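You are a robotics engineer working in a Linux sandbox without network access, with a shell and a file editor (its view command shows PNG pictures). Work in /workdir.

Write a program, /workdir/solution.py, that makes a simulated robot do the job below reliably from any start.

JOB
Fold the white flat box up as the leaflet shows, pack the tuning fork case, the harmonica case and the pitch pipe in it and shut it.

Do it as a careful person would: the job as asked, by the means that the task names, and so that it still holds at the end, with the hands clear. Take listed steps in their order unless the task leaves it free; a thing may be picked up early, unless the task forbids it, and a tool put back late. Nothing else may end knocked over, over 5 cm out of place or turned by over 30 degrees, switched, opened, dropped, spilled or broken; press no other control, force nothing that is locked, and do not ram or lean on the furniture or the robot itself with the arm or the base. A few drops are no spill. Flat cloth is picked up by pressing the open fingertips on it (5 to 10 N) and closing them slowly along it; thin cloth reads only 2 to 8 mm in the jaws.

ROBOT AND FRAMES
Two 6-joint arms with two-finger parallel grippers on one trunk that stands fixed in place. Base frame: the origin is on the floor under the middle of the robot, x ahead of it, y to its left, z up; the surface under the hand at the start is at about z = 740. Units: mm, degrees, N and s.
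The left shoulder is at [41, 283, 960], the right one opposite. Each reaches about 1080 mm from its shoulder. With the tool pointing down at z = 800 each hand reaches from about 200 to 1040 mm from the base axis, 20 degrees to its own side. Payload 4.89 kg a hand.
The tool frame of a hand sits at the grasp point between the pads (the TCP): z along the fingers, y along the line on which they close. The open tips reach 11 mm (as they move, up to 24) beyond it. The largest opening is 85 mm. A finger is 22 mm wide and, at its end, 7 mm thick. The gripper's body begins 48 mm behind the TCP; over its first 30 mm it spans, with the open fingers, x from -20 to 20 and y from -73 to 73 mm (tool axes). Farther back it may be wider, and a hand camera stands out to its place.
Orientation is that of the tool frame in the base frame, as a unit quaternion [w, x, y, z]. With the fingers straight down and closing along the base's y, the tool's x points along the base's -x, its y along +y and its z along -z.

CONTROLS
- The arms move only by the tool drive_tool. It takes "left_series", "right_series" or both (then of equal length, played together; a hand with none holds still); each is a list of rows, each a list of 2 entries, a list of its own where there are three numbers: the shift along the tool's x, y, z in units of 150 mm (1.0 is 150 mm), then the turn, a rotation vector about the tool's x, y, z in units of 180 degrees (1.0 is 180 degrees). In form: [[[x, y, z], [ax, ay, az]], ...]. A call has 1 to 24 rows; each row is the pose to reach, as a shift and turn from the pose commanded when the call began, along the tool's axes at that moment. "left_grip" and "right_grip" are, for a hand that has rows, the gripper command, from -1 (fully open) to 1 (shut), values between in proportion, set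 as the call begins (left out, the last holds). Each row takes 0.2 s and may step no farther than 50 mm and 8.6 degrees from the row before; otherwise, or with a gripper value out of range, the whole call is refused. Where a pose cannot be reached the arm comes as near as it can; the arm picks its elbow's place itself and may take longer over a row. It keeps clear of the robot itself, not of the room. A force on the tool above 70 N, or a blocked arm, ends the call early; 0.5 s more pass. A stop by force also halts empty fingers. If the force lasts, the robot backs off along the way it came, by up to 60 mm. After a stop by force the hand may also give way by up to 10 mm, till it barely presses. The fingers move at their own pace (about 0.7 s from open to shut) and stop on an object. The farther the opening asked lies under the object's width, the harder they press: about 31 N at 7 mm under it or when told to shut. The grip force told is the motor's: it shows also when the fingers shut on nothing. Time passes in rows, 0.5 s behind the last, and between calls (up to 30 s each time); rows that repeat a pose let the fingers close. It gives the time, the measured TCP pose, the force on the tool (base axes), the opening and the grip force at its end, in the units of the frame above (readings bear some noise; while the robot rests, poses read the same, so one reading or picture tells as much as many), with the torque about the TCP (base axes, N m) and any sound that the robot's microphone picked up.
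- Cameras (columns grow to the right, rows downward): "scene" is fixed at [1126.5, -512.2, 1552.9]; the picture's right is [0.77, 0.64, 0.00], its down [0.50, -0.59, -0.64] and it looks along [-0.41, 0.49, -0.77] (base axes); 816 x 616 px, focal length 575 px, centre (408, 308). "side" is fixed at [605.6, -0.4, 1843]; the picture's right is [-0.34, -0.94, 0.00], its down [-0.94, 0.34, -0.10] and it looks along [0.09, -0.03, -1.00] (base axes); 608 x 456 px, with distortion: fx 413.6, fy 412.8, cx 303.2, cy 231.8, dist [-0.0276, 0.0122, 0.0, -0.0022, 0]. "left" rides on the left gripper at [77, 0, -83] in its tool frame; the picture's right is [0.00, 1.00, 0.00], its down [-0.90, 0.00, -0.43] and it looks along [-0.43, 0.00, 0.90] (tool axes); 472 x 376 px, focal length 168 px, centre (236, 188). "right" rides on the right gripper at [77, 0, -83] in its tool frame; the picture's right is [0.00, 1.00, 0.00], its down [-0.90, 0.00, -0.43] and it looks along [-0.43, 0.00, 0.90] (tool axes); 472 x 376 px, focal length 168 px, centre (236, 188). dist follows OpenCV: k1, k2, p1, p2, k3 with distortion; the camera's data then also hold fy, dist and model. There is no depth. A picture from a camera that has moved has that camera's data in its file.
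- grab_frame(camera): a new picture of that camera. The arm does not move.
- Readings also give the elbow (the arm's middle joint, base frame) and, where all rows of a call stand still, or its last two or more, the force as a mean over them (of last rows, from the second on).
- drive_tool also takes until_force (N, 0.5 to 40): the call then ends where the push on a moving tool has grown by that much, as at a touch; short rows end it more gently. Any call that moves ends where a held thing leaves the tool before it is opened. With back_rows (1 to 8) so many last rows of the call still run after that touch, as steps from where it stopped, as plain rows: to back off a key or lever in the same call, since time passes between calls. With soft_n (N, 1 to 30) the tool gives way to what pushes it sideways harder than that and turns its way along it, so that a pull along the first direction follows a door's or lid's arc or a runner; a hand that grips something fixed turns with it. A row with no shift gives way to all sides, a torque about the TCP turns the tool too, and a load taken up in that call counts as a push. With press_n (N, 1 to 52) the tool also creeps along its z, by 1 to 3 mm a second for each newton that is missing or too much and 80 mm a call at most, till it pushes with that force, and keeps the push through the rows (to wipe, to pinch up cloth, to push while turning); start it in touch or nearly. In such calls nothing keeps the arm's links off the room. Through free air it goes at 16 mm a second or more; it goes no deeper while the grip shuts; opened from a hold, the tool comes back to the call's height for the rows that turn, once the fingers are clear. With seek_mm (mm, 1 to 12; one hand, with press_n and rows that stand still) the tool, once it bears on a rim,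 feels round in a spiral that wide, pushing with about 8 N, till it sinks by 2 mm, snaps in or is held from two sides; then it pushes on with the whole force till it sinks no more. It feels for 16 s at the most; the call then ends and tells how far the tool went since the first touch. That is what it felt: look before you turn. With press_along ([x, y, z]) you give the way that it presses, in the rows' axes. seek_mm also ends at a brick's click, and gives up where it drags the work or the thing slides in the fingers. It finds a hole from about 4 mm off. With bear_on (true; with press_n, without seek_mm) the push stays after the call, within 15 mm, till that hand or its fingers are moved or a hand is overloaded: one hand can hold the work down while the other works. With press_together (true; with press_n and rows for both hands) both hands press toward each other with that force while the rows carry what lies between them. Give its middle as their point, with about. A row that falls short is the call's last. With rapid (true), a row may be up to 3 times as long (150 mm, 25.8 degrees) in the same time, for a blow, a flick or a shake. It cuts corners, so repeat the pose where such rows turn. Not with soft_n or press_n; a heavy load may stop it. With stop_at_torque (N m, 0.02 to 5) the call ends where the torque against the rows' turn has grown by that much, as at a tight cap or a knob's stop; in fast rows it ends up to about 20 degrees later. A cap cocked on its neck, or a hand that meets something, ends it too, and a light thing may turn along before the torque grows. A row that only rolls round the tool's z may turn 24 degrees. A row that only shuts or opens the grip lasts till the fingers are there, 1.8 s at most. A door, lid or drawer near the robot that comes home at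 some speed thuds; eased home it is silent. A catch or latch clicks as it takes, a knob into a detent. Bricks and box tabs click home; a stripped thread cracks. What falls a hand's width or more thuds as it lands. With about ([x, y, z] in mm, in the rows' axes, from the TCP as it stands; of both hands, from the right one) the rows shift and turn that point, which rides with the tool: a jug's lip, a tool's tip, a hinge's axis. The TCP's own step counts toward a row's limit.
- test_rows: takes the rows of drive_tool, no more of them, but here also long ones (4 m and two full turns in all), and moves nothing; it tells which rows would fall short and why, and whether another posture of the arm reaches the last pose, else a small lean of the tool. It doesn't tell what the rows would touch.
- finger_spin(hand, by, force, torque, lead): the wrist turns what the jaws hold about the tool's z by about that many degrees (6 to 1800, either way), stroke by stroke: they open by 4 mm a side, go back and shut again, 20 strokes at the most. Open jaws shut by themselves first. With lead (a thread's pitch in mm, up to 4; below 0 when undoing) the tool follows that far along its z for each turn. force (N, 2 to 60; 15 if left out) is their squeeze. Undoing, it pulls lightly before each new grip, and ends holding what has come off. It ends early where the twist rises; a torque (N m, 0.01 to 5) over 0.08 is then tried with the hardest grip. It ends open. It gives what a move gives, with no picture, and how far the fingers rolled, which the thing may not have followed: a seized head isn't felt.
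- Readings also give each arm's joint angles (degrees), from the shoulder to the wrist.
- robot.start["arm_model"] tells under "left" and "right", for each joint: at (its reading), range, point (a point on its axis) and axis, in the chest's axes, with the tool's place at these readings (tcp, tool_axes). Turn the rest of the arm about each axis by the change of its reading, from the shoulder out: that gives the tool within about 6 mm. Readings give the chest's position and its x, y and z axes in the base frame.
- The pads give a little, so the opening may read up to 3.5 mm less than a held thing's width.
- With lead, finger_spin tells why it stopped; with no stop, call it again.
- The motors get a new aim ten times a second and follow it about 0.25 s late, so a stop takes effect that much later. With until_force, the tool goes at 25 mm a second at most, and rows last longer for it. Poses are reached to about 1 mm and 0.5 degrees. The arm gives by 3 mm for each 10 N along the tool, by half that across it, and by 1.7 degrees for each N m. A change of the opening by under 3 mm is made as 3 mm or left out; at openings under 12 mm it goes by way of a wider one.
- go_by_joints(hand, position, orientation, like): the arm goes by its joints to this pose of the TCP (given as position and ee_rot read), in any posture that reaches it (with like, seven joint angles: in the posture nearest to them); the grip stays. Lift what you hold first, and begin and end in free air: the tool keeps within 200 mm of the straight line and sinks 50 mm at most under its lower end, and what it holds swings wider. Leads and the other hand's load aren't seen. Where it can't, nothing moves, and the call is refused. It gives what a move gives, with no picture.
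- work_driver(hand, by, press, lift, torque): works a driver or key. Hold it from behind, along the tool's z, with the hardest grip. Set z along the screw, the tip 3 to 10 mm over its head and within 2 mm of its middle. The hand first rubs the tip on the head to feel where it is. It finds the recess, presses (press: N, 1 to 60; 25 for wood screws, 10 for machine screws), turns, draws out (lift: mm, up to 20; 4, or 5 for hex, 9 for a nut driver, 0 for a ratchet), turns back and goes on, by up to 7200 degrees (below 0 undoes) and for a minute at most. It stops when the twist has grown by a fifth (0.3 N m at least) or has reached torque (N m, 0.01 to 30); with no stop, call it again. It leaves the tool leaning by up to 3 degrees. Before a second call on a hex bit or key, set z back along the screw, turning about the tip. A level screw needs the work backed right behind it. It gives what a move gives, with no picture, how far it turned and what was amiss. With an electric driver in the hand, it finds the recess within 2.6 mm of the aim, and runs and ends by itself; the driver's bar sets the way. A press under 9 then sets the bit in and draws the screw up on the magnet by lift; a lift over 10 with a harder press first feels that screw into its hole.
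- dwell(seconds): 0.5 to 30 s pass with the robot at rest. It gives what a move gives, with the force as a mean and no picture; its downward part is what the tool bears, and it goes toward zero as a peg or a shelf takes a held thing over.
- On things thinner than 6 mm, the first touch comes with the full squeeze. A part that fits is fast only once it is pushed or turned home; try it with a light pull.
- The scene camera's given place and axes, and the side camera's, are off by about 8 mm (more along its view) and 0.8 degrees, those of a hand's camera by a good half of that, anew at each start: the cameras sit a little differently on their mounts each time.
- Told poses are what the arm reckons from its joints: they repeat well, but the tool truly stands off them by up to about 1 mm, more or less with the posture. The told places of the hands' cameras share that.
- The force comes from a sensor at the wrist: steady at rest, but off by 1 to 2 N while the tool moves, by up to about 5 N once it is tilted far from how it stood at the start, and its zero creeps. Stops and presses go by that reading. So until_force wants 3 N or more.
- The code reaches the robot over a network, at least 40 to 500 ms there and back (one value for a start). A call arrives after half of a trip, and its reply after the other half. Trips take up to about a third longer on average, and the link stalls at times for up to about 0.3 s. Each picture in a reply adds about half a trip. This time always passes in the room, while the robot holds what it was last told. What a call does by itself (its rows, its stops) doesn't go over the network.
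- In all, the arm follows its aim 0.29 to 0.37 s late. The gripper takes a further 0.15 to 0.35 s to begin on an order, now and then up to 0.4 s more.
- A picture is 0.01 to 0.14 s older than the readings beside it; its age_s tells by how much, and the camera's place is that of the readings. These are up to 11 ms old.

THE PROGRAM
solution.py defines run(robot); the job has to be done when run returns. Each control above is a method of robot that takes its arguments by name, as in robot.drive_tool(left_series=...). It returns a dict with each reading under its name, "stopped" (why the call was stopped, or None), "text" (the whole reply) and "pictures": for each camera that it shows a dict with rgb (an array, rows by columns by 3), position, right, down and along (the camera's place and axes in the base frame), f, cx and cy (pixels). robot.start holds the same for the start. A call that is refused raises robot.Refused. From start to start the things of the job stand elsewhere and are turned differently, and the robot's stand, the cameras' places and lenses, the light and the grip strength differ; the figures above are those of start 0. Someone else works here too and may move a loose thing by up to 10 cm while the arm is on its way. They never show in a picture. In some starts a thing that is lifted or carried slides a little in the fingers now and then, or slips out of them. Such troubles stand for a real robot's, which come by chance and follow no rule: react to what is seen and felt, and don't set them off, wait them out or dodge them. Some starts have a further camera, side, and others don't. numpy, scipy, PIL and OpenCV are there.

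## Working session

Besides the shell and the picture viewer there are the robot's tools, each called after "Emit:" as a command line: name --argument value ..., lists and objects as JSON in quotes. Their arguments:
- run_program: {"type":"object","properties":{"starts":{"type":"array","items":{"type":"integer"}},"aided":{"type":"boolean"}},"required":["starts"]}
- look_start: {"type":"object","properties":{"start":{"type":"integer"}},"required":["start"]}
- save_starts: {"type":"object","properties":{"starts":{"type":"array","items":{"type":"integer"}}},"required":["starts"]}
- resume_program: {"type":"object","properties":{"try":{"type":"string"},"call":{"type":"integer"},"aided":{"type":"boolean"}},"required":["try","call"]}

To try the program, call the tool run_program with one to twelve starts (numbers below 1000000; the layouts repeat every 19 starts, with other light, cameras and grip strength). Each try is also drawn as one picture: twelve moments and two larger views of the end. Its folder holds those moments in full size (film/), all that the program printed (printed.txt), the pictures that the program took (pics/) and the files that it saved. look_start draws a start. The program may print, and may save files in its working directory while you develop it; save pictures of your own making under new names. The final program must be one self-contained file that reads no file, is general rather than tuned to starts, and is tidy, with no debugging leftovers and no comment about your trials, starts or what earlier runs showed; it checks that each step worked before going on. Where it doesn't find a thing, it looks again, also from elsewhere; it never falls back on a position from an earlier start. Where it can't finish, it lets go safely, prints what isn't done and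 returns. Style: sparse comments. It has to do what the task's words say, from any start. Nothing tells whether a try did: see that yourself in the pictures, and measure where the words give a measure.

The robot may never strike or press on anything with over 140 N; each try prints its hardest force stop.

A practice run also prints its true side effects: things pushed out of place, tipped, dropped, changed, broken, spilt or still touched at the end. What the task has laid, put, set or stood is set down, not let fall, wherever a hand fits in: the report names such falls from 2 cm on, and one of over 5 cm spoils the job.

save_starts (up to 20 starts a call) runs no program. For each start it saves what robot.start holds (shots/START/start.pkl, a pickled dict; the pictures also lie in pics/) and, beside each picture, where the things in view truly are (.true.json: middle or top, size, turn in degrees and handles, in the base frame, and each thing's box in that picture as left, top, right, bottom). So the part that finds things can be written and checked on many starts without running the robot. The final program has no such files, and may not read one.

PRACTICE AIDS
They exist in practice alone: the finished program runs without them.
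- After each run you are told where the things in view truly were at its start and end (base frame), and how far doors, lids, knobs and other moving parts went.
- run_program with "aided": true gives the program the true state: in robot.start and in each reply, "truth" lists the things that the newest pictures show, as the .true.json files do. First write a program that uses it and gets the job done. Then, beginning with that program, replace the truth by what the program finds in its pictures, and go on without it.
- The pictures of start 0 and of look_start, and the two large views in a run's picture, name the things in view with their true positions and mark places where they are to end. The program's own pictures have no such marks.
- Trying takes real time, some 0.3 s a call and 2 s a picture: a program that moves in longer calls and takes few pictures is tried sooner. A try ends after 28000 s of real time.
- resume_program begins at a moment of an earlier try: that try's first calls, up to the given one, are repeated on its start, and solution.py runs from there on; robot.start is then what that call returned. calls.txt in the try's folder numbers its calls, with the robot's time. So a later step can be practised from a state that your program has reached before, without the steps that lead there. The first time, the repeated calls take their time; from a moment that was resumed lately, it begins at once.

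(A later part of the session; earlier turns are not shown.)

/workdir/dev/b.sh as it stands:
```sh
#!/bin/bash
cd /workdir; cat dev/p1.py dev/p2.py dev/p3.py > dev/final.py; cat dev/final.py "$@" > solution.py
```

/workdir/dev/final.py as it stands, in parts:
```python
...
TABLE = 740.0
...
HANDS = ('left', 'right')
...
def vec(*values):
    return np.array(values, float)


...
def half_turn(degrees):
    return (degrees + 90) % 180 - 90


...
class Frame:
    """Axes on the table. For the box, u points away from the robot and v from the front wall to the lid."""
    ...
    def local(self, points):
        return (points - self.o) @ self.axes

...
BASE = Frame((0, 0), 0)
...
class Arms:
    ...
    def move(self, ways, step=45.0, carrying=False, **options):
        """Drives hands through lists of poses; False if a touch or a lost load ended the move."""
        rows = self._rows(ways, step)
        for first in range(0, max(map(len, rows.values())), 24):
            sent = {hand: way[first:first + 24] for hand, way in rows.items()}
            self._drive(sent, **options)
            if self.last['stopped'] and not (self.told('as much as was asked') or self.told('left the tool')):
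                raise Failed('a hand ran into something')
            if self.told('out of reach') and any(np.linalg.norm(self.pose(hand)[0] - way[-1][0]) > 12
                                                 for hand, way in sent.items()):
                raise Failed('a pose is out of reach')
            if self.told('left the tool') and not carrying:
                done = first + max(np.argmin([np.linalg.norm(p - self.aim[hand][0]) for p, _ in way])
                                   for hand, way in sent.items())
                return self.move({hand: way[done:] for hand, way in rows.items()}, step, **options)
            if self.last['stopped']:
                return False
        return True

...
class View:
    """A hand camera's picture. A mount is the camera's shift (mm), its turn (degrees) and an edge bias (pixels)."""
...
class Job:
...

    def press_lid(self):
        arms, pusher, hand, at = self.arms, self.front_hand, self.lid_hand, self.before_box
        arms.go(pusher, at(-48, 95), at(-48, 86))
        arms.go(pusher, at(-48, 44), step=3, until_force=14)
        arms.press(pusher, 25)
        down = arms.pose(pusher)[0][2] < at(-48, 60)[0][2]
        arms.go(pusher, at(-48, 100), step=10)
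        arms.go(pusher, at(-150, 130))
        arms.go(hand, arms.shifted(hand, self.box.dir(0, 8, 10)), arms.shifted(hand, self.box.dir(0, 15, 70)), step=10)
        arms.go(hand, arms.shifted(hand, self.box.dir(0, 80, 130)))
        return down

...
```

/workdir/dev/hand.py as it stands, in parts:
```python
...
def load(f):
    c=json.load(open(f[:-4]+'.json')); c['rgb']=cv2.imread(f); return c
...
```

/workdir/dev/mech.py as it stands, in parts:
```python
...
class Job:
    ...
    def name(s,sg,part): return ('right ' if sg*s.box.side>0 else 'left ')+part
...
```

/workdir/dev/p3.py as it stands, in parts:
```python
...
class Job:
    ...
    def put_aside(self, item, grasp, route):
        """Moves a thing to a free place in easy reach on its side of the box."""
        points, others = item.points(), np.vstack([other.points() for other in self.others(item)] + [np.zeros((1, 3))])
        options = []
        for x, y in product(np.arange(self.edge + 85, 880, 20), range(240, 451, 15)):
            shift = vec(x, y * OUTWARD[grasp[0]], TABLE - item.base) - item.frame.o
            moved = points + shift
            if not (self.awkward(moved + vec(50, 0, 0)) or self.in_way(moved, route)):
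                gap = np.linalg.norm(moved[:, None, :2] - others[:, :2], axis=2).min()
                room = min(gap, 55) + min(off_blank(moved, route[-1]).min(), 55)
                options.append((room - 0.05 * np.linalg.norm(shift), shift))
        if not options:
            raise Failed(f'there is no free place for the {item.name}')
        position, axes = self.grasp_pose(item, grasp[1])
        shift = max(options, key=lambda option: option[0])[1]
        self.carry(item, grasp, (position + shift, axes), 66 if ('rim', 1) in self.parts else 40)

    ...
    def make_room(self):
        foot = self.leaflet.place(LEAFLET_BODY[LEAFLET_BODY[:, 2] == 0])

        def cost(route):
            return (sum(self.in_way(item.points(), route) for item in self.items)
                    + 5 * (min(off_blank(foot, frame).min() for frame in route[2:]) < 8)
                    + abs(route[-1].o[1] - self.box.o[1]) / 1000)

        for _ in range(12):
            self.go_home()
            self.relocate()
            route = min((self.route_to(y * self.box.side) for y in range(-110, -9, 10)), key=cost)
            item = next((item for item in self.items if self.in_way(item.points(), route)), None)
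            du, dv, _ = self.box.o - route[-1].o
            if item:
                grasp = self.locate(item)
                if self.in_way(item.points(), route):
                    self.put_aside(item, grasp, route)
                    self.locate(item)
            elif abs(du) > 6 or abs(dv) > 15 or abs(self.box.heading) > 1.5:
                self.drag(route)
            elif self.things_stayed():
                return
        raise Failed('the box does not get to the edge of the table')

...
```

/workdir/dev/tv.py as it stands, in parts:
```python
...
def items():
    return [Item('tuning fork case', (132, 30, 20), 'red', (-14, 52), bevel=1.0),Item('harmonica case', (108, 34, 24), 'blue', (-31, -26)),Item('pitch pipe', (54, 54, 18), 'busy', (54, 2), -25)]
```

```bash
cd /workdir; cat dev/aid.py; echo ------; cat dev/mockhook.py; echo -----; cat dev/mock.py; echo ----; cat dev/tv.py
```

```text
DEBUG=()
class AidArms(Arms):
    def __init__(s,robot):
        s.show=(); s.T={}; s.fresh=set(); Arms.__init__(s,robot); s.take(robot.start); s.base=0
    def take(s,r):
        s.fresh=set()
        for t in r.get('truth') or []:
            n=t['name'].replace('white flat box ',''); s.T[n]=t; s.fresh.add(n)
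    def note(s):
        s.take(s.last)
        odd=[l for l in s.last['text'].split('\n') if not l.startswith(('left_','right_','time','chest','stops so far','left joints allow','right joints allow')) and 'as much as was asked' not in l]
        if DEBUG: print('   #%d'%s.calls,[(h[0],s.aim[h][0].round(1).tolist(),s.pose(h)[0].tolist(),s.force(h).tolist(),s.width(h)) for h in DEBUG],s.unsure,s.last['stopped'])
        if odd: print('  ! #%d'%s.calls,[l[:130] for l in odd])
    def look(s,cam='scene'):
        g=s.robot.grab_frame(camera=cam); s.calls+=1; s.take(g); return g
    def angle(s,name):
        for cam in ('left','right','scene','side'):
            if name in s.fresh: break
            s.look(cam)
        if name not in s.fresh: print('  stale',name)
        return s.T[name]['now'] if name in s.T else 0
    def ang(s): return ' '.join('%s%s%.0f'%(''.join(w[0] for w in n.split()) if ' ' in n else n,'=' if n in s.fresh else '~',t['now']) for n,t in sorted(s.T.items()) if 'now' in t and abs(t['now'])>.5 and (n in s.show or not s.show))
    def true_frame(s):
        b=s.T['white flat box']; c=vec(*b['centre'][:2]); a=b['yaw']
        loc={'lid flap':282.6,'lid':129.6,'inner wall':-136.5,'wall top':-129.7,'front wall':-81.5,'back wall':81.5}
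        flat=lambda n: n in s.fresh and abs(s.T[n]['pivot'][2]-741.4)<1.5
        pts=[(0,c)]+[(v,vec(*s.T[n]['pivot'][:2])) for n,v in loc.items() if flat(n)]
        if np.ptp([v for v,_ in pts])>200:
            k,c=np.polyfit([v for v,_ in pts],np.array([p for _,p in pts]),1); a=np.degrees(np.arctan2(-k[0],k[1]))
        side=1 if abs(a)<90 else -1
        return Frame(c,a if side==1 else (a+360)%360-180,side)
    def st(s,tag,box,*hands):
        f=s.true_frame()
        print('%-9s #%d t%.0f'%(tag,s.calls,s.last['time']),*['%s%s F%s'%(h[0],box.local(s.pose(h)[0]),s.force(h)@box.axes) for h in hands],'|',s.ang(),'d%s %.1f'%(box.local(f.o)[:2],f.heading-box.heading))
------

import json,glob,pickle
LAY=pickle.load(open('/workdir/dev/lay.pkl','rb'))
def _survey(s):
    c,a,s.edge,lf,T=LAY[s.arms.robot.k%19]; s.box=Frame(c,half_turn(a),1 if abs(a)<90 else -1); s.leaflet=Frame(*lf)
    s.look_wide()
    for yaw in (80,-55,0): s.look_at_box(60,yaw)
    s.front_hand,s.lid_hand=('right','left')[::s.box.side]; s.arms.robot.job=s
    for it in s.items: it.frame=Frame(*T[it.name])
    for it in s.items: s.locate(it)
Job.survey=_survey; Job.view=lambda s,h:None; Job.relocate=lambda s:s.look_at_box(); Job.shows=lambda *a:0; Item.measure=lambda *a:True
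Job.things_stayed=lambda s:s.look_wide(); Job.is_shut=lambda s:bool(s.look_at_box(0,0,260))
_fold=Job.fold; Job.fold=lambda s,*a,**k:(_fold(s,*a,**k)[0]*0+1,True)
_carry=Job.carry
def carry(s,it,g,goal,h):
    a=it.frame.o[:2].round(); _carry(s,it,g,goal,h); print('  ',it.name[:4],a,'->',it.frame.o[:2].round(),'open',g[2]-it.width,'cam %.0f'%np.degrees(np.arctan2(-g[1][1,0],-g[1][0,0])),end=';')
Job.carry=carry
_drag=Job.drag
def drag(s,r): print('   drag',r[0].o[:2].round(),r[-1].o[:2].round(),end=';'); _drag(s,r)
Job.drag=drag
-----
import sys,json,glob,pickle,importlib.util; sys.path.insert(0,'/workdir/dev')
from kin import *
class Mock:
    class Refused(Exception): pass
    def __init__(s,start,verbose=False):
        s.k=start; s.job=None; s.text=''; s.start=pickle.load(open(f'/workdir/shots/{start}/start.pkl','rb')); T={}
        for f in glob.glob(f'/workdir/shots/{start}/pics/*.true.json'):
            for t in json.load(open(f))['things']: T[t['name']]=t
        s.truth=s.start['truth']=list(T.values()); s.arm={h:Arm(h) for h in ('left','right')}; s.cmd={}; s.w={}; s.t=0; s.n=0; s.v=verbose; s.warn=[]
        for h,a in s.arm.items():
            s.cmd[h]=(np.array(s.start[h+'_position']),np.diag([-1.,1,-1])); a.q,_=a.ik(*s.cmd[h]); s.w[h]=85
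    def reply(s,stopped=None):
        r={'stopped':stopped,'text':s.text,'time':s.t,'truth':s.truth,'pictures':{}}
        for h,(p,R) in s.cmd.items():
            q=Ro.from_matrix(R).as_quat(); r.update({h+'_position':p.tolist(),h+'_ee_rot':[q[3],*q[:3]],h+'_ft_force':[0,0,0],h+'_torque':[0,0,0],h+'_width':9.6 if s.w[h]<1 else s.w[h]+8*(round(s.w[h]) in (22,26,46)),h+'_gripper_force':0,h+'_joint angles':np.insert(np.degrees(s.arm[h].q),2,0).tolist()})
        return r
    def grab_frame(s,camera):
        s.n+=1; return {'truth':s.truth,'pictures':s.start['pictures']}
    def dwell(s,seconds): s.t+=seconds; s.n+=1; return s.reply()
    def drive_tool(s,**k):
        s.text='click, click' if k.get('press_n')==15 else ''; s.n+=1; c0=dict(s.cmd); hs=[h for h in s.arm if h+'_series' in k]; n=len(k[hs[0]+'_series']); assert 1<=n<=24 and all(len(k[h+'_series'])==n for h in hs)
        for h in hs:
            if h+'_grip' in k: s.w[h]=(1-k[h+'_grip'])*42.5
        worst=(1e9,); err=0; el=999; low=1e9; j6=0; lf=999
        for i in range(n):
            for h in hs:
                d,rv=k[h+'_series'][i]; p=c0[h][0]+c0[h][1]@np.array(d)*150; R=c0[h][1]@Ro.from_rotvec(np.array(rv)*np.pi).as_matrix()
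                assert np.linalg.norm(p-s.cmd[h][0])<=50.01 and np.degrees(Ro.from_matrix(R@s.cmd[h][1].T).magnitude())<=8.61
                s.cmd[h]=(p,R); a=s.arm[h]; a.q,e=a.ik(p,R); err=max(err,e); el=min(el,np.degrees(a.q[2])); j6=max(j6,abs(np.degrees(a.q[5])))
            S=[a.spheres(a.q,s.w[h]) for h,a in s.arm.items()]; g,ij=gap(*S)
            if g<worst[0]: worst=(g,i,[int(x) if x<NH else 'arm%d'%(x-NH) for x in ij])
            if s.job and i%2==(n-1)%2:
                B=s.job.leaflet.place(s.body); X=np.vstack(S); X=X[X[:,0]>s.job.leaflet.o[0]-150]
                if len(X): lf=min(lf,(np.linalg.norm(B[::3,None]-X[:,:3],axis=2)-X[:,3]).min())
            low=min(low,min((x[NH:,2]-x[NH:,3]).min() for x in S))
        s.t+=n*.2+.8
        if s.v or err>.5 or worst[0]<15 or el<20 or low<800 or j6>165 or lf<20:
            import traceback
            st=[f.name+':%d'%f.lineno for f in traceback.extract_stack() if f.filename.endswith('solution.py') and f.name not in('move','go','run','_drive','<lambda>')]
            print('   MOCK #%d'%s.n,'/'.join(st[-3:]),hs,'err %.1f elbow %.0f j6 %.0f low %.0f gap %.0f leaflet %.0f'%(err,el,j6,low,worst[0],lf),worst[1:])
        return s.reply()
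if __name__=='__main__':
    sp=importlib.util.spec_from_file_location('sol','/workdir/solution.py'); m=importlib.util.module_from_spec(sp); sp.loader.exec_module(m); Mock.body=m.LEAFLET_BODY
    for st in sys.argv[1:]:
        r=Mock(int(st)); print('start',st); m.run(r); print(' time %.0f calls %d'%(r.t,r.n))
----
import sys,json,glob,pickle,time; sys.path.insert(0,'/workdir/dev')
exec(open('/workdir/dev/p1.py').read()); exec(open('/workdir/dev/p2.py').read()); Ro=Rotation
np.set_printoptions(precision=1, suppress=True, linewidth=160)
from mont import mont
def truth(s):
    T={}
    for f in glob.glob(f'/workdir/shots/{s%19}/pics/*.true.json'):
        for t in json.load(open(f))['things']: T[t['name']]=t
    return T
def start_views(s):
    d=pickle.load(open(f'/workdir/shots/{s}/start.pkl','rb')); M={h:np.zeros(7) for h in HANDS}; V=[]
    for h in HANDS:
        w,x,y,z=d[h+'_ee_rot']; V.append(View(h,d['pictures'][h],(vec(*d[h+'_position']),Ro.from_quat([x,y,z,w]).as_matrix()),d[h+'_width'],M))
    return V,M
def draw(v,frame=None,edges=None,sc=1):
    im=v.rgb[...,::-1].copy(); im=cv2.resize(np.clip(im,0,255).astype(np.uint8),None,fx=sc,fy=sc,interpolation=cv2.INTER_CUBIC)
    if frame is not None:
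        e=edges(v,frame) if callable(edges) else edges
        for q in v.project(frame.place(e)): cv2.circle(im,tuple(int(round(k)) for k in np.clip((q+.5)*sc-.5,-99,9999)),0 if sc==1 else 1,(0,0,255),-1)
    return im
DATA=[0,7,20,22,24,25,27,29,33,35,36,37]
def data(s,M=None):
    D=pickle.load(open(f'/workdir/runs/032_start{s}/views.pkl','rb')); M=M or {h:np.zeros(7) for h in HANDS}
    V={k:View(*v,M) for k,v in D.items() if isinstance(k,tuple)}
    return D,V,M
def items():
    return [Item('tuning fork case', (132, 30, 20), 'red', (-14, 52), bevel=1.0),Item('harmonica case', (108, 34, 24), 'blue', (-31, -26)),Item('pitch pipe', (54, 54, 18), 'busy', (54, 2), -25)]
```

```bash
cd /workdir; sed -i 's/for y in range(-110, -9, 10)), key=cost)/for y in range(-80, -9, 10)), key=cost)/' dev/p3.py; sed -i 's/np.arange(self.edge + 85, 880, 20)/np.arange(self.edge + 85, 860, 20)/' dev/p3.py; dev/b.sh dev/mockhook.py; (time python3 dev/mock.py 17 0 1 2 3 4 5 6 7 8 > /tmp/ma.txt 2>&1 &  python3 dev/mock.py 9 10 11 12 13 14 15 16 18 > /tmp/mb.txt 2>&1; wait); cat /tmp/ma.txt /tmp/mb.txt | cut -c1-400; awk 'length>120' dev/final.py
```

```text
start 17
   tuni [830. 258.] -> [825. 315.] open 26 cam -8;   harm [ 712. -384.] -> [ 705. -405.] open 26 cam 68;   drag [ 838. -138.] [703. -80.];   MOCK #89 fold_ears:947/fold_ear:931 ['left'] err 0.0 elbow 18 j6 71 low 861 gap 37 leaflet 116 (1, [7, 9])
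   tuni [825. 315.] -> [689. -29.] open 26 cam -8;   harm [ 705. -405.] -> [ 672. -107.] open 26 cam 68;   pitc [ 805. -430.] -> [757. -79.] open 26 cam 0;The box is folded, packed and shut.
 time 491 calls 240
start 0
   pitc [ 667. -214.] -> [ 685. -300.] open 26 cam -0;   drag [808. -11.] [703. -20.];   tuni [805. 409.] -> [689.  31.] open 26 cam 58;   harm [ 864. -349.] -> [672. -47.] open 26 cam -27;   pitc [ 685. -300.] -> [757. -19.] open 26 cam -0;The box is folded, packed and shut.
 time 463 calls 227
start 1
   drag [793. -28.] [703. -60.];   tuni [794. 371.] -> [689.  -9.] open 26 cam -77;   harm [ 737. -357.] -> [672. -87.] open 26 cam -7;   pitc [1031. -286.] -> [ 845. -330.] open 26 cam -0;   pitc [ 845. -330.] -> [757. -59.] open 26 cam -0;The box is folded, packed and shut.
 time 462 calls 224
start 2
   drag [616.  74.] [553.  70.];   tuni [705. 345.] -> [539.  19.] open 26 cam -13;   harm [ 853. -453.] -> [ 755. -450.] open 26 cam -4;   harm [ 755. -450.] -> [522.  97.] open 26 cam -4;   pitc [ 597. -407.] -> [607.  69.] open 26 cam 0;The box is folded, packed and shut.
 time 459 calls 225
start 3
   harm [ 746. -302.] -> [ 715. -360.] open 26 cam 59;   drag [706. -64.] [653. -60.];   tuni [860. 430.] -> [639.  -9.] open 26 cam -72;   harm [ 715. -360.] -> [622. -87.] open 26 cam 59;   pitc [ 854. -306.] -> [707. -59.] open 26 cam -0;The box is folded, packed and shut.
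 time 465 calls 227
start 4
   tuni [608. 295.] -> [605. 345.] open 26 cam 20;   drag [ 682. -114.] [603. -80.];   tuni [605. 345.] -> [589. -29.] open 26 cam 20;   harm [ 605. -416.] -> [ 572. -107.] open 26 cam 25;   MOCK #188 carry:1204/carry:735/take:715 ['right'] err 0.0 elbow 79 j6 24 low 895 gap 436 leaflet 19 (0, ['arm32', 'arm32'])
   MOCK #189 carry:1204/carry:735/take:716 ['right'] err 0.0 elbow 80 j6 24 low 863 gap 436 leaflet 16 (0, ['arm32', 'arm32'])
   MOCK #190 carry:735/take:717/grip:128 ['right'] err 0.0 elbow 81 j6 24 low 863 gap 436 leaflet 16 (0, ['arm32', 'arm32'])
   pitc [ 792. -398.] -> [ 665. -390.] open 26 cam 15;   pitc [ 665. -390.] -> [657. -79.] open 26 cam 0;The box is folded, packed and shut.
 time 473 calls 236
start 5
   tuni [601. 315.] -> [585. 390.] open 26 cam -63;   harm [ 644. -291.] -> [ 645. -345.] open 26 cam 29;   drag [784. 138.] [603.  80.];   tuni [585. 390.] -> [589.  29.] open 26 cam -63;   harm [ 645. -345.] -> [572. 107.] open 26 cam 29;   pitc [ 845. -280.] -> [657.  79.] open 26 cam -0;The box is folded, packed and shut.
 time 497 calls 242
start 6
   drag [642. 105.] [553. -10.];   tuni [675. 518.] -> [539.  41.] open 26 cam -69;   harm [ 618. -307.] -> [522. -37.] open 26 cam 22;   pitc [ 906. -155.] -> [ 675. -285.] open 26 cam 45;   pitc [ 675. -285.] -> [607.  -9.] open 26 cam -0;The box is folded, packed and shut.
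 time 461 calls 224
start 7
   pitc [ 659. -227.] -> [ 655. -285.] open 26 cam -0;   drag [736.  -9.] [653. -10.];   tuni [824. 396.] -> [639.  41.] open 26 cam -8;   harm [ 831. -275.] -> [622. -37.] open 26 cam 70;   pitc [ 655. -285.] -> [707.  -9.] open 26 cam 0;The box is folded, packed and shut.
 time 463 calls 227
start 8
   drag [752.  59.] [653. -10.];   tuni [702. 476.] -> [639.  41.] open 26 cam -24;   harm [ 621. -311.] -> [622. -37.] open 26 cam 69;   pitc [ 931. -316.] -> [ 855. -315.] open 26 cam 0;   pitc [ 855. -315.] -> [707.  -9.] open 26 cam 0;The box is folded, packed and shut.
 time 459 calls 224
start 9
   pitc [ 562. -186.] -> [ 585. -285.] open 26 cam 0;   drag [789.  48.] [603. -10.];   tuni [644. 455.] -> [589.  41.] open 26 cam -6;   harm [ 750. -268.] -> [572. -37.] open 26 cam -18;   pitc [ 585. -285.] -> [657.  -9.] open 26 cam -0;The box is folded, packed and shut.
 time 464 calls 228
start 10
   drag [649. -17.] [553. -20.];   tuni [699. 382.] -> [539.  31.] open 26 cam -61;   harm [ 569. -386.] -> [522. -47.] open 26 cam 49;   pitc [ 712. -326.] -> [607. -19.] open 26 cam 0;The box is folded, packed and shut.
 time 443 calls 216
start 11
   tuni [589. 314.] -> [595. 345.] open 26 cam 24;   drag [626. -86.] [553. -80.];   tuni [595. 345.] -> [539. -29.] open 26 cam 24;   harm [ 631. -410.] -> [ 522. -107.] open 26 cam -2;   pitc [ 814. -390.] -> [ 755. -390.] open 26 cam 0;   pitc [ 755. -390.] -> [607. -79.] open 26 cam -0;The box is folded, packed and shut.
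 time 472 calls 236
start 12
   drag [651.  56.] [603.  70.];   tuni [744. 345.] -> [589.  19.] open 26 cam 2;   harm [ 672. -348.] -> [572.  97.] open 26 cam -60;   pitc [ 783. -339.] -> [657.  69.] open 26 cam 0;The box is folded, packed and shut.
 time 443 calls 216
start 13
   drag [755. -45.] [603. -30.];   tuni [769. 392.] -> [589.  21.] open 26 cam 80;   harm [ 716. -313.] -> [572. -57.] open 26 cam -62;   pitc [ 832. -331.] -> [657. -29.] open 26 cam -0;The box is folded, packed and shut.
 time 443 calls 215
start 14
   drag [ 728. -148.] [603. -80.];   tuni [697. 410.] -> [589. -29.] open 26 cam -81;   harm [ 692. -453.] -> [ 572. -107.] open 26 cam -82;   pitc [ 859. -472.] -> [ 765. -450.] open 26 cam 0;   pitc [ 765. -450.] -> [657. -79.] open 26 cam 0;The box is folded, packed and shut.
 time 466 calls 225
start 15
   drag [747. -39.] [653. -40.];   tuni [679. 365.] -> [639.  11.] open 26 cam -30;   harm [ 703. -301.] -> [622. -67.] open 26 cam 4;   pitc [ 877. -372.] -> [707. -39.] open 26 cam 0;The box is folded, packed and shut.
 time 437 calls 215
start 16
   drag [692.  88.] [653.  80.];   tuni [834. 394.] -> [639.  29.] open 26 cam -66;   harm [ 972. -353.] -> [ 695. -360.] open 26 cam 76;   harm [ 695. -360.] -> [622. 107.] open 26 cam 76;   pitc [ 803. -354.] -> [707.  79.] open 26 cam 0;The box is folded, packed and shut.
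 time 467 calls 225
start 18
   harm [ 620. -300.] -> [ 615. -360.] open 26 cam -79;   drag [621. 124.] [553.  80.];   tuni [794. 427.] -> [539.  29.] open 26 cam -64;   harm [ 615. -360.] -> [522. 107.] open 26 cam -79;   pitc [ 857. -231.] -> [607.  79.] open 26 cam -0;The box is folded, packed and shut.
 time 477 calls 230
real	0m55.138s
user	0m51.062s
sys	0m3.490s
```

```bash
cd /workdir; ls runs | tail -30; ls runs/031*/ | head -40; d=$(ls -d runs/031* | head -1); ls $d/pics | wc -l; ls $d/pics | head -20; wc -l $d/calls.txt; head -c 1500 $d/calls.txt; python3 - <<'E'
import json
print(json.dumps(json.load(open([f for f in __import__('glob').glob('/workdir/shots/0/pics/*scene.true.json')][0]))['things'][:5]))
print([t['name'] for t in json.load(open([f for f in __import__('glob').glob('/workdir/shots/0/pics/*scene.true.json')][0]))['things']])
E
df -h /workdir | tail -1; du -sh runs
```

```text
024_start2
025_start2
026_start11
026_start12
026_start13
026_start15
026_start2
026_start9
027_start15
028_start15
029_start11
029_start12
029_start13
029_start15
029_start2
029_start9
030_start2
031_start2
032_start0
032_start20
032_start22
032_start24
032_start25
032_start27
032_start29
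032_start33
032_start35
032_start36
032_start37
032_start7
calls.txt
film
film.png
pics
printed.txt
solution.py
20
226_scene.json
226_scene.png
229_left.json
229_left.png
231_left.json
231_left.png
233_left.json
233_left.png
236_scene.json
236_scene.png
238_scene.json
238_scene.png
240_scene.json
240_scene.png
242_scene.json
242_scene.png
245_scene.json
245_scene.png
247_scene.json
247_scene.png
206 runs/031_start2/calls.txt
1 2.4 s drive_tool
2 4.5 s drive_tool
3 7.8 s drive_tool
4 9.2 s drive_tool
5 11.0 s drive_tool
6 13.2 s drive_tool
7 15.3 s drive_tool
8 16.6 s drive_tool
9 18.0 s drive_tool
10 20.9 s drive_tool
11 23.0 s drive_tool
12 24.9 s drive_tool
13 27.1 s drive_tool
14 30.6 s drive_tool
15 32.1 s drive_tool
16 34.1 s drive_tool
17 36.5 s drive_tool
18 40.4 s drive_tool
19 42.3 s drive_tool
20 43.8 s drive_tool
21 47.1 s drive_tool
22 49.3 s drive_tool
23 51.0 s drive_tool
24 53.2 s drive_tool
25 56.7 s drive_tool
26 58.2 s drive_tool
27 60.2 s drive_tool
28 62.5 s drive_tool
29 66.4 s drive_tool
30 68.4 s drive_tool
31 69.9 s drive_tool
32 74.0 s drive_tool
33 76.2 s drive_tool
34 79.7 s drive_tool
35 81.2 s drive_tool
36 83.5 s drive_tool
37 86.2 s drive_tool
38 89.7 s drive_tool
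39 91.4 s drive_tool
40 93.7 s drive_tool
41 95.1 s drive_tool
42 99.4 s drive_tool
43 101.5 s drive_tool
44 105.0 s drive_tool
45 106.7 s drive_tool
46 108.5 s drive_tool
47 110.0 s drive_tool
48 113.1 s drive_tool
49 117.5 s drive_tool
50 119.2 s drive_tool
51 121.8 s drive_tool
52 123.4 s drive_tool
53 124.8 s drive_tool
54 129.1 s drive_tool
55 131.2 s drive_tool
56 133.0 s drive_tool
57 135.1 s drive_tool
58 138.6 s drive_tool
59 141.2 s drive_tool
60 143.1 s drive_tool
61 146.2 s drive_tool
62 149.0 s drive_tool
63 150.9 s drive_tool
64 154.4 s drive_tool
65 156.3 s drive_tool
66 158.1 s drive_tool
67 161.2 s drive_tool
68 163.4 s drive_tool
69 164.9 s drive_tool
70 166.2 s drive_tool
71 169.5 s driv[{"name": "white flat box", "centre": [808.0, -11.0, 741.0], "size": [193.0, 163.0, 3.0], "yaw": 2.0, "tilt": 0, "foot_top_z": [740.0, 743.0], "box": [376, 293, 519, 407]}, {"name": "tuning fork case", "centre": [805.0, 409.0, 750.0], "size": [132.0, 30.0, 20.0], "yaw": 58.0, "tilt": 0, "foot_top_z": [740.0, 760.0], "box": [536, 208, 598, 234]}, {"name": "white flat box inside", "top": [808.0, -9.0, 743.0], "size": [166.0, 126.0], "yaw": 2.0}, {"name": "harmonica case", "centre": [864.0, -349.0, 752.0], "size": [108.0, 34.0, 24.0], "yaw": -27.0, "tilt": 0, "foot_top_z": [740.0, 764.0], "box": [311, 468, 358, 549]}, {"name": "pitch pipe", "centre": [667.0, -214.0, 749.0], "size": [54.0, 54.0, 18.0], "yaw": 57.0, "tilt": 0, "foot_top_z": [740.0, 758.0], "box": [291, 357, 325, 389]}]
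['white flat box', 'tuning fork case', 'white flat box inside', 'harmonica case', 'pitch pipe', 'white flat box left lid wing', 'white flat box left back ear', 'white flat box lid', 'white flat box lid flap', 'white flat box back wall', 'white flat box left front ear', 'white flat box left side', 'white flat box inner wall', 'white flat box wall top', 'white flat box front wall', 'white flat box right lid wing']
/dev/vda        252G  2.1G   80G   3% /
599M	runs
```

```bash
cd /workdir; cat > dev/spy.py <<'E'


# ======== practice hook
import pickle, traceback, time as _time
np.set_printoptions(precision=1, suppress=True, linewidth=200)
_LOG = []; _VIEWS = []; _S = {'job': None, 'n': 0, 'T': {}, 'fresh': set(), 't': 0}
def _where():
    return '/'.join(f'{f.name}:{f.lineno}' for f in traceback.extract_stack()[:-2] if f.filename.endswith('solution.py') and f.name not in ('move', 'go', 'run', '_run', '_drive', '<lambda>', 'w', '<listcomp>', '_take', 'drive_tool', 'grab_frame'))
def _log(*a): _LOG.append(' '.join(map(str, a)))
def _say(*a): _log('>>', *a); print(*a)
def _take(r, keep=False):
    if not keep: _S['fresh'] = set()
    for t in r.get('truth') or []:
        n = t['name'].replace('white flat box ', ''); _S['T'][n] = t; _S['fresh'].add(n)
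def _ang():
    return ' '.join('%s%s%.0f' % (''.join(w[0] for w in n.split()) if ' ' in n else n, '=' if n in _S['fresh'] else '~', t['now']) for n, t in sorted(_S['T'].items()) if 'now' in t and abs(t['now']) > .5)
def _true_frame():
    T = _S['T']
    if 'white flat box' not in T: return None
    b = T['white flat box']; c = vec(*b['centre'][:2]); a = b['yaw']
    loc = {'lid flap': 282.6, 'lid': 129.6, 'inner wall': -136.5, 'wall top': -129.7, 'front wall': -81.5, 'back wall': 81.5}
    pts = [(0, c)] + [(v, vec(*T[n]['pivot'][:2])) for n, v in loc.items() if n in _S['fresh'] and abs(T[n]['pivot'][2] - 741.4) < 1.5]
    if np.ptp([v for v, _ in pts]) > 200:
        k, c = np.polyfit([v for v, _ in pts], np.array([p for _, p in pts]), 1); a = np.degrees(np.arctan2(-k[0], k[1]))
    side = 1 if abs(a) < 90 else -1
    return Frame(c, a if side == 1 else (a + 360) % 360 - 180, side)
def _boxerr():
    f, b = _true_frame(), _S['job'].box
    if b is None: return ''
    s = 'box %s %.1f' % (b.o[:2], b.heading)
    return s + (' err %s %.1f' % (b.local(f.o)[:2], f.heading - b.heading) if f else '')
class Spy:
    def __init__(s, r): s.r = r; s.start = r.start; s.Refused = r.Refused; _take(r.start)
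    def drive_tool(s, **k):
        r = s.r.drive_tool(**k); _S['n'] += 1; _S['t'] = r['time']; _S['fresh'] = set(); b = _S['job'].box or BASE
        odd = [l[:150] for l in r['text'].split('\n') if not l.startswith(('left_', 'right_', 'time', 'chest', 'stops so far', 'left joints allow', 'right joints allow'))]
        _log('#%d t%.0f' % (_S['n'], r['time']), _where(), *['%s%s F%s w%.1f' % (h[0] + '*' * (h + '_series' in k), b.local(vec(*r[h + '_position'])), vec(*r[h + '_ft_force']) @ b.axes, r[h + '_width']) for h in HANDS], odd or '')
        if r['stopped'] and 'as much as was asked' not in r['text'] or 'out of reach' in r['text'] or 'thud' in r['text']: _say('  ! #%d' % _S['n'], _where(), odd)
        return r
    def dwell(s, **k): _S['n'] += 1; return s.r.dwell(**k)
    def grab_frame(s, camera):
        r = s.r.grab_frame(camera=camera); _S['n'] += 1; _take(r, True); return r
def _fr(f): return f and (f.o[:2].copy(), f.heading, f.side)
def _wrap(cls, name, after, before=None):
    old = getattr(cls, name)
    def w(s, *a, **k):
        if before: before(s, *a, **k)
        out = old(s, *a, **k); after(s, out, *a, **k); return out
    setattr(cls, name, w)
def _view(s, v, hand):
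    raw = _S['raw']; pic = {k: (cv2.imencode('.png', np.asarray(x, np.uint8))[1] if k == 'rgb' else x) for k, x in raw.items()}
    _VIEWS.append(dict(n=_S['n'], where=_where(), hand=hand, pic=pic, tool=v.tool, width=v.width, mounts={h: m.copy() for h, m in s.mounts.items()}, box=_fr(s.box), parts=set(s.parts), items={i.name: (_fr(i.frame), i.base) for i in s.items}, T=dict(_S['T']), fresh=set(_S['fresh']), true=_fr(_true_frame())))
_vi = View.__init__
def _vinit(s, hand, picture, *a): _S['raw'] = picture; _vi(s, hand, picture, *a)
View.__init__ = _vinit
_wrap(Job, 'view', _view)
_fit = fit
def fit(views, name, *a, **k):
    t = _time.process_time(); out = _fit(views, name, *a, **k); _S['agree'] = out[0]; _log('   fit', name, '%.2f' % out[0], out[1].o[:2], '%.1f' % out[1].heading, 'cpu %.1f' % (_time.process_time() - t)); return out
_search = search
def search(views, name, *a, **k):
    out = _search(views, name, *a, **k); _log('   search', name, '%.2f' % out[0], out[1].o[:2], '%.0f' % out[1].heading); return out
def _item(s, out, item):
    t = _S['T'].get(item.name); e = ''
    if t: e = 'err %s %.0f z%.0f' % (item.frame.local(vec(*t['centre']))[:2], 0 if item.round else half_turn(t['yaw'] - item.frame.heading), t['centre'][2] - TABLE - item.height / 2)
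    _say('  loc #%d' % _S['n'], item.name[:4], item.frame.o[:2], '%.0f base %.0f' % (item.frame.heading, item.base), e, 'inbox %s' % s.box.local(item.frame.o)[:2] if ('rim', 1) in s.parts and np.linalg.norm(s.box.o - item.frame.o) < 130 else '')
_wrap(Job, 'locate', _item)
_wrap(Job, 'relocate', lambda s, out: _say('  rel #%d %.2f' % (_S['n'], _S['agree']), _boxerr(), '|', _ang()))
_wrap(Job, 'survey', lambda s, out: _say('  edge %.0f leaflet %s %.0f' % (s.edge, s.leaflet.o[:2], s.leaflet.heading), 'side', s.box.side))
_wrap(Job, 'shows', lambda s, out, v, p: _say('  shows', p, '%.2f' % out))
_wrap(Job, 'fold', lambda s, out, *a, **k: _say('  fold', a[1], 'gave %.1f' % out[0], out[1]))
_wrap(Job, 'fold_ear', lambda s, out, *a: out or _say('  ear missed', a))
_wrap(Job, 'latch', lambda s, out: _say('  latch', out, 'clicks', s.arms.clicks))
_wrap(Job, 'take', lambda s, out, *a: out or _say('  take missed'))
_wrap(Job, 'bring', lambda s, out, *a: out or _say('  slipped'))
_wrap(Job, 'drag', lambda s, out, r: _say('  drag', r[0].o[:2], '%.1f' % r[0].heading, r[-1].o[:2]))
_wrap(Job, 'press_lid', lambda s, out: _say('  pressed', out))
_wrap(Job, 'is_shut', lambda s, out: _say('  is_shut', out, '%.2f' % _S['agree'], _boxerr(), '|', _ang()))
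_steps = Job.steps
def steps(s):
    _S['job'] = s
    def mk(name, f):
        def w():
            _say('== %s #%d t%.0f' % (name, _S['n'], _S['t'])); f()
        return name, w
    return [mk(*x) for x in _steps(s)]
Job.steps = steps
_run = run
def run(robot):
    try: _run(Spy(robot))
    except Exception: _say(traceback.format_exc())
    _say('end #%d t%.0f cpu %.0f' % (_S['n'], _S['t'], _time.process_time()))
    open('log.txt', 'w').write('\n'.join(_LOG) + '\n'); pickle.dump(_VIEWS, open('views.pkl', 'wb'))
E
dev/b.sh dev/spy.py; python3 -c "
import importlib.util
sp=importlib.util.spec_from_file_location('sol','/workdir/solution.py'); m=importlib.util.module_from_spec(sp); sp.loader.exec_module(m); print('ok')"; cat dev/final.py dev/mockhook.py dev/spy.py > solution.py; sed -i 's/^_wrap(Job, .view., _view)/pass/' solution.py; sed -i "s/^Job.survey=_survey;/Spy_=0; Job.survey=_survey;/; s/s.arms.robot.k%19/s.arms.robot.r.k%19/; s/s.arms.robot.job=s/s.arms.robot.r.job=s/; s/_S = {'job': None,/_S = {'agree':0,'job': None,/" solution.py; cd /tmp && python3 /workdir/dev/mock.py 0 2>&1 | cut -c1-200 | tail -30; head -5 /tmp/log.txt; cd /workdir; dev/b.sh dev/spy.py
```

```text
ok
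== fold the front wall #83 t175
  fold (0, -81.5) gave 1.0 True
== lock the inner wall #101 t213
  latch True clicks 2
  rel #120 0.00 box [703. -21.] 0.0 err [105.  10.] 2.0 | 
== fold the wings and the flap #120 t251
  fold (-92, 225) gave 1.0 True
  rel #133 0.00 box [703. -21.] 0.0 err [105.  10.] 2.0 | 
  fold (92, 225) gave 1.0 True
  rel #146 0.00 box [703. -21.] 0.0 err [105.  10.] 2.0 | 
  fold (0, 282.6) gave 1.0 True
  rel #159 0.00 box [703. -21.] 0.0 err [105.  10.] 2.0 | 
== pack the things #159 t331
  rel #160 0.00 box [703. -21.] 0.0 err [105.  10.] 2.0 | 
  loc #162 tuni [805. 409.] 58 base 0 err [0. 0.] 0 z0 
   tuni [805. 409.] -> [689.  31.] open 26 cam 58;  loc #170 tuni [689.  31.] 0 base 0 err [116. 378.] 58 z0 inbox [-14.  52.]
  rel #172 0.00 box [703. -21.] 0.0 err [105.  10.] 2.0 | 
  loc #174 harm [ 864. -349.] -27 base 0 err [0. 0.] 0 z0 
   harm [ 864. -349.] -> [672. -47.] open 26 cam -27;  loc #182 harm [672. -47.] 0 base 0 err [ 192. -302.] -27 z0 inbox [-31. -26.]
  rel #184 0.00 box [703. -21.] 0.0 err [105.  10.] 2.0 | 
  loc #186 pitc [ 685. -300.] 57 base 0 err [62.3 61.9] 0 z0 
   pitc [ 685. -300.] -> [757. -19.] open 26 cam -0;  loc #194 pitc [757. -19.] 32 base 0 err [-179.7 -117.7] 0 z0 inbox [54.  2.]
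  rel #196 0.00 box [703. -21.] 0.0 err [105.  10.] 2.0 | 
== raise the back wall #196 t400
== shut the lid #204 t413
  pressed True
  is_shut True 0.00 box [703. -21.] 0.0 err [105.  10.] 2.0 | 
The box is folded, packed and shut.
end #227 t463 cpu 7
 time 463 calls 227
>> == find the box and the things #0 t0
#1 t1 _survey:1194/look_wide:584/look_from:579 l*[-157.5  257.7  340. ] F[0. 0. 0.] w85.0 r*[-177.3 -221.9  340. ] F[0. 0. 0.] w85.0 ['']
#2 t4 _survey:1195/look_at_box:588/look_from:579 l*[-49.1 217.2 175. ] F[0. 0. 0.] w85.0 r*[-61.9 -92.6 175. ] F[0. 0. 0.] w85.0 ['']
#3 t8 _survey:1195/look_at_box:588/look_from:579 l*[-49.1 217.2 175. ] F[0. 0. 0.] w85.0 r*[-61.9 -92.6 175. ] F[0. 0. 0.] w85.0 ['']
#4 t11 _survey:1195/look_at_box:588/look_from:579 l*[-49.1 217.2 175. ] F[0. 0. 0.] w85.0 r*[-61.9 -92.6 175. ] F[0. 0. 0.] w85.0 ['']
```

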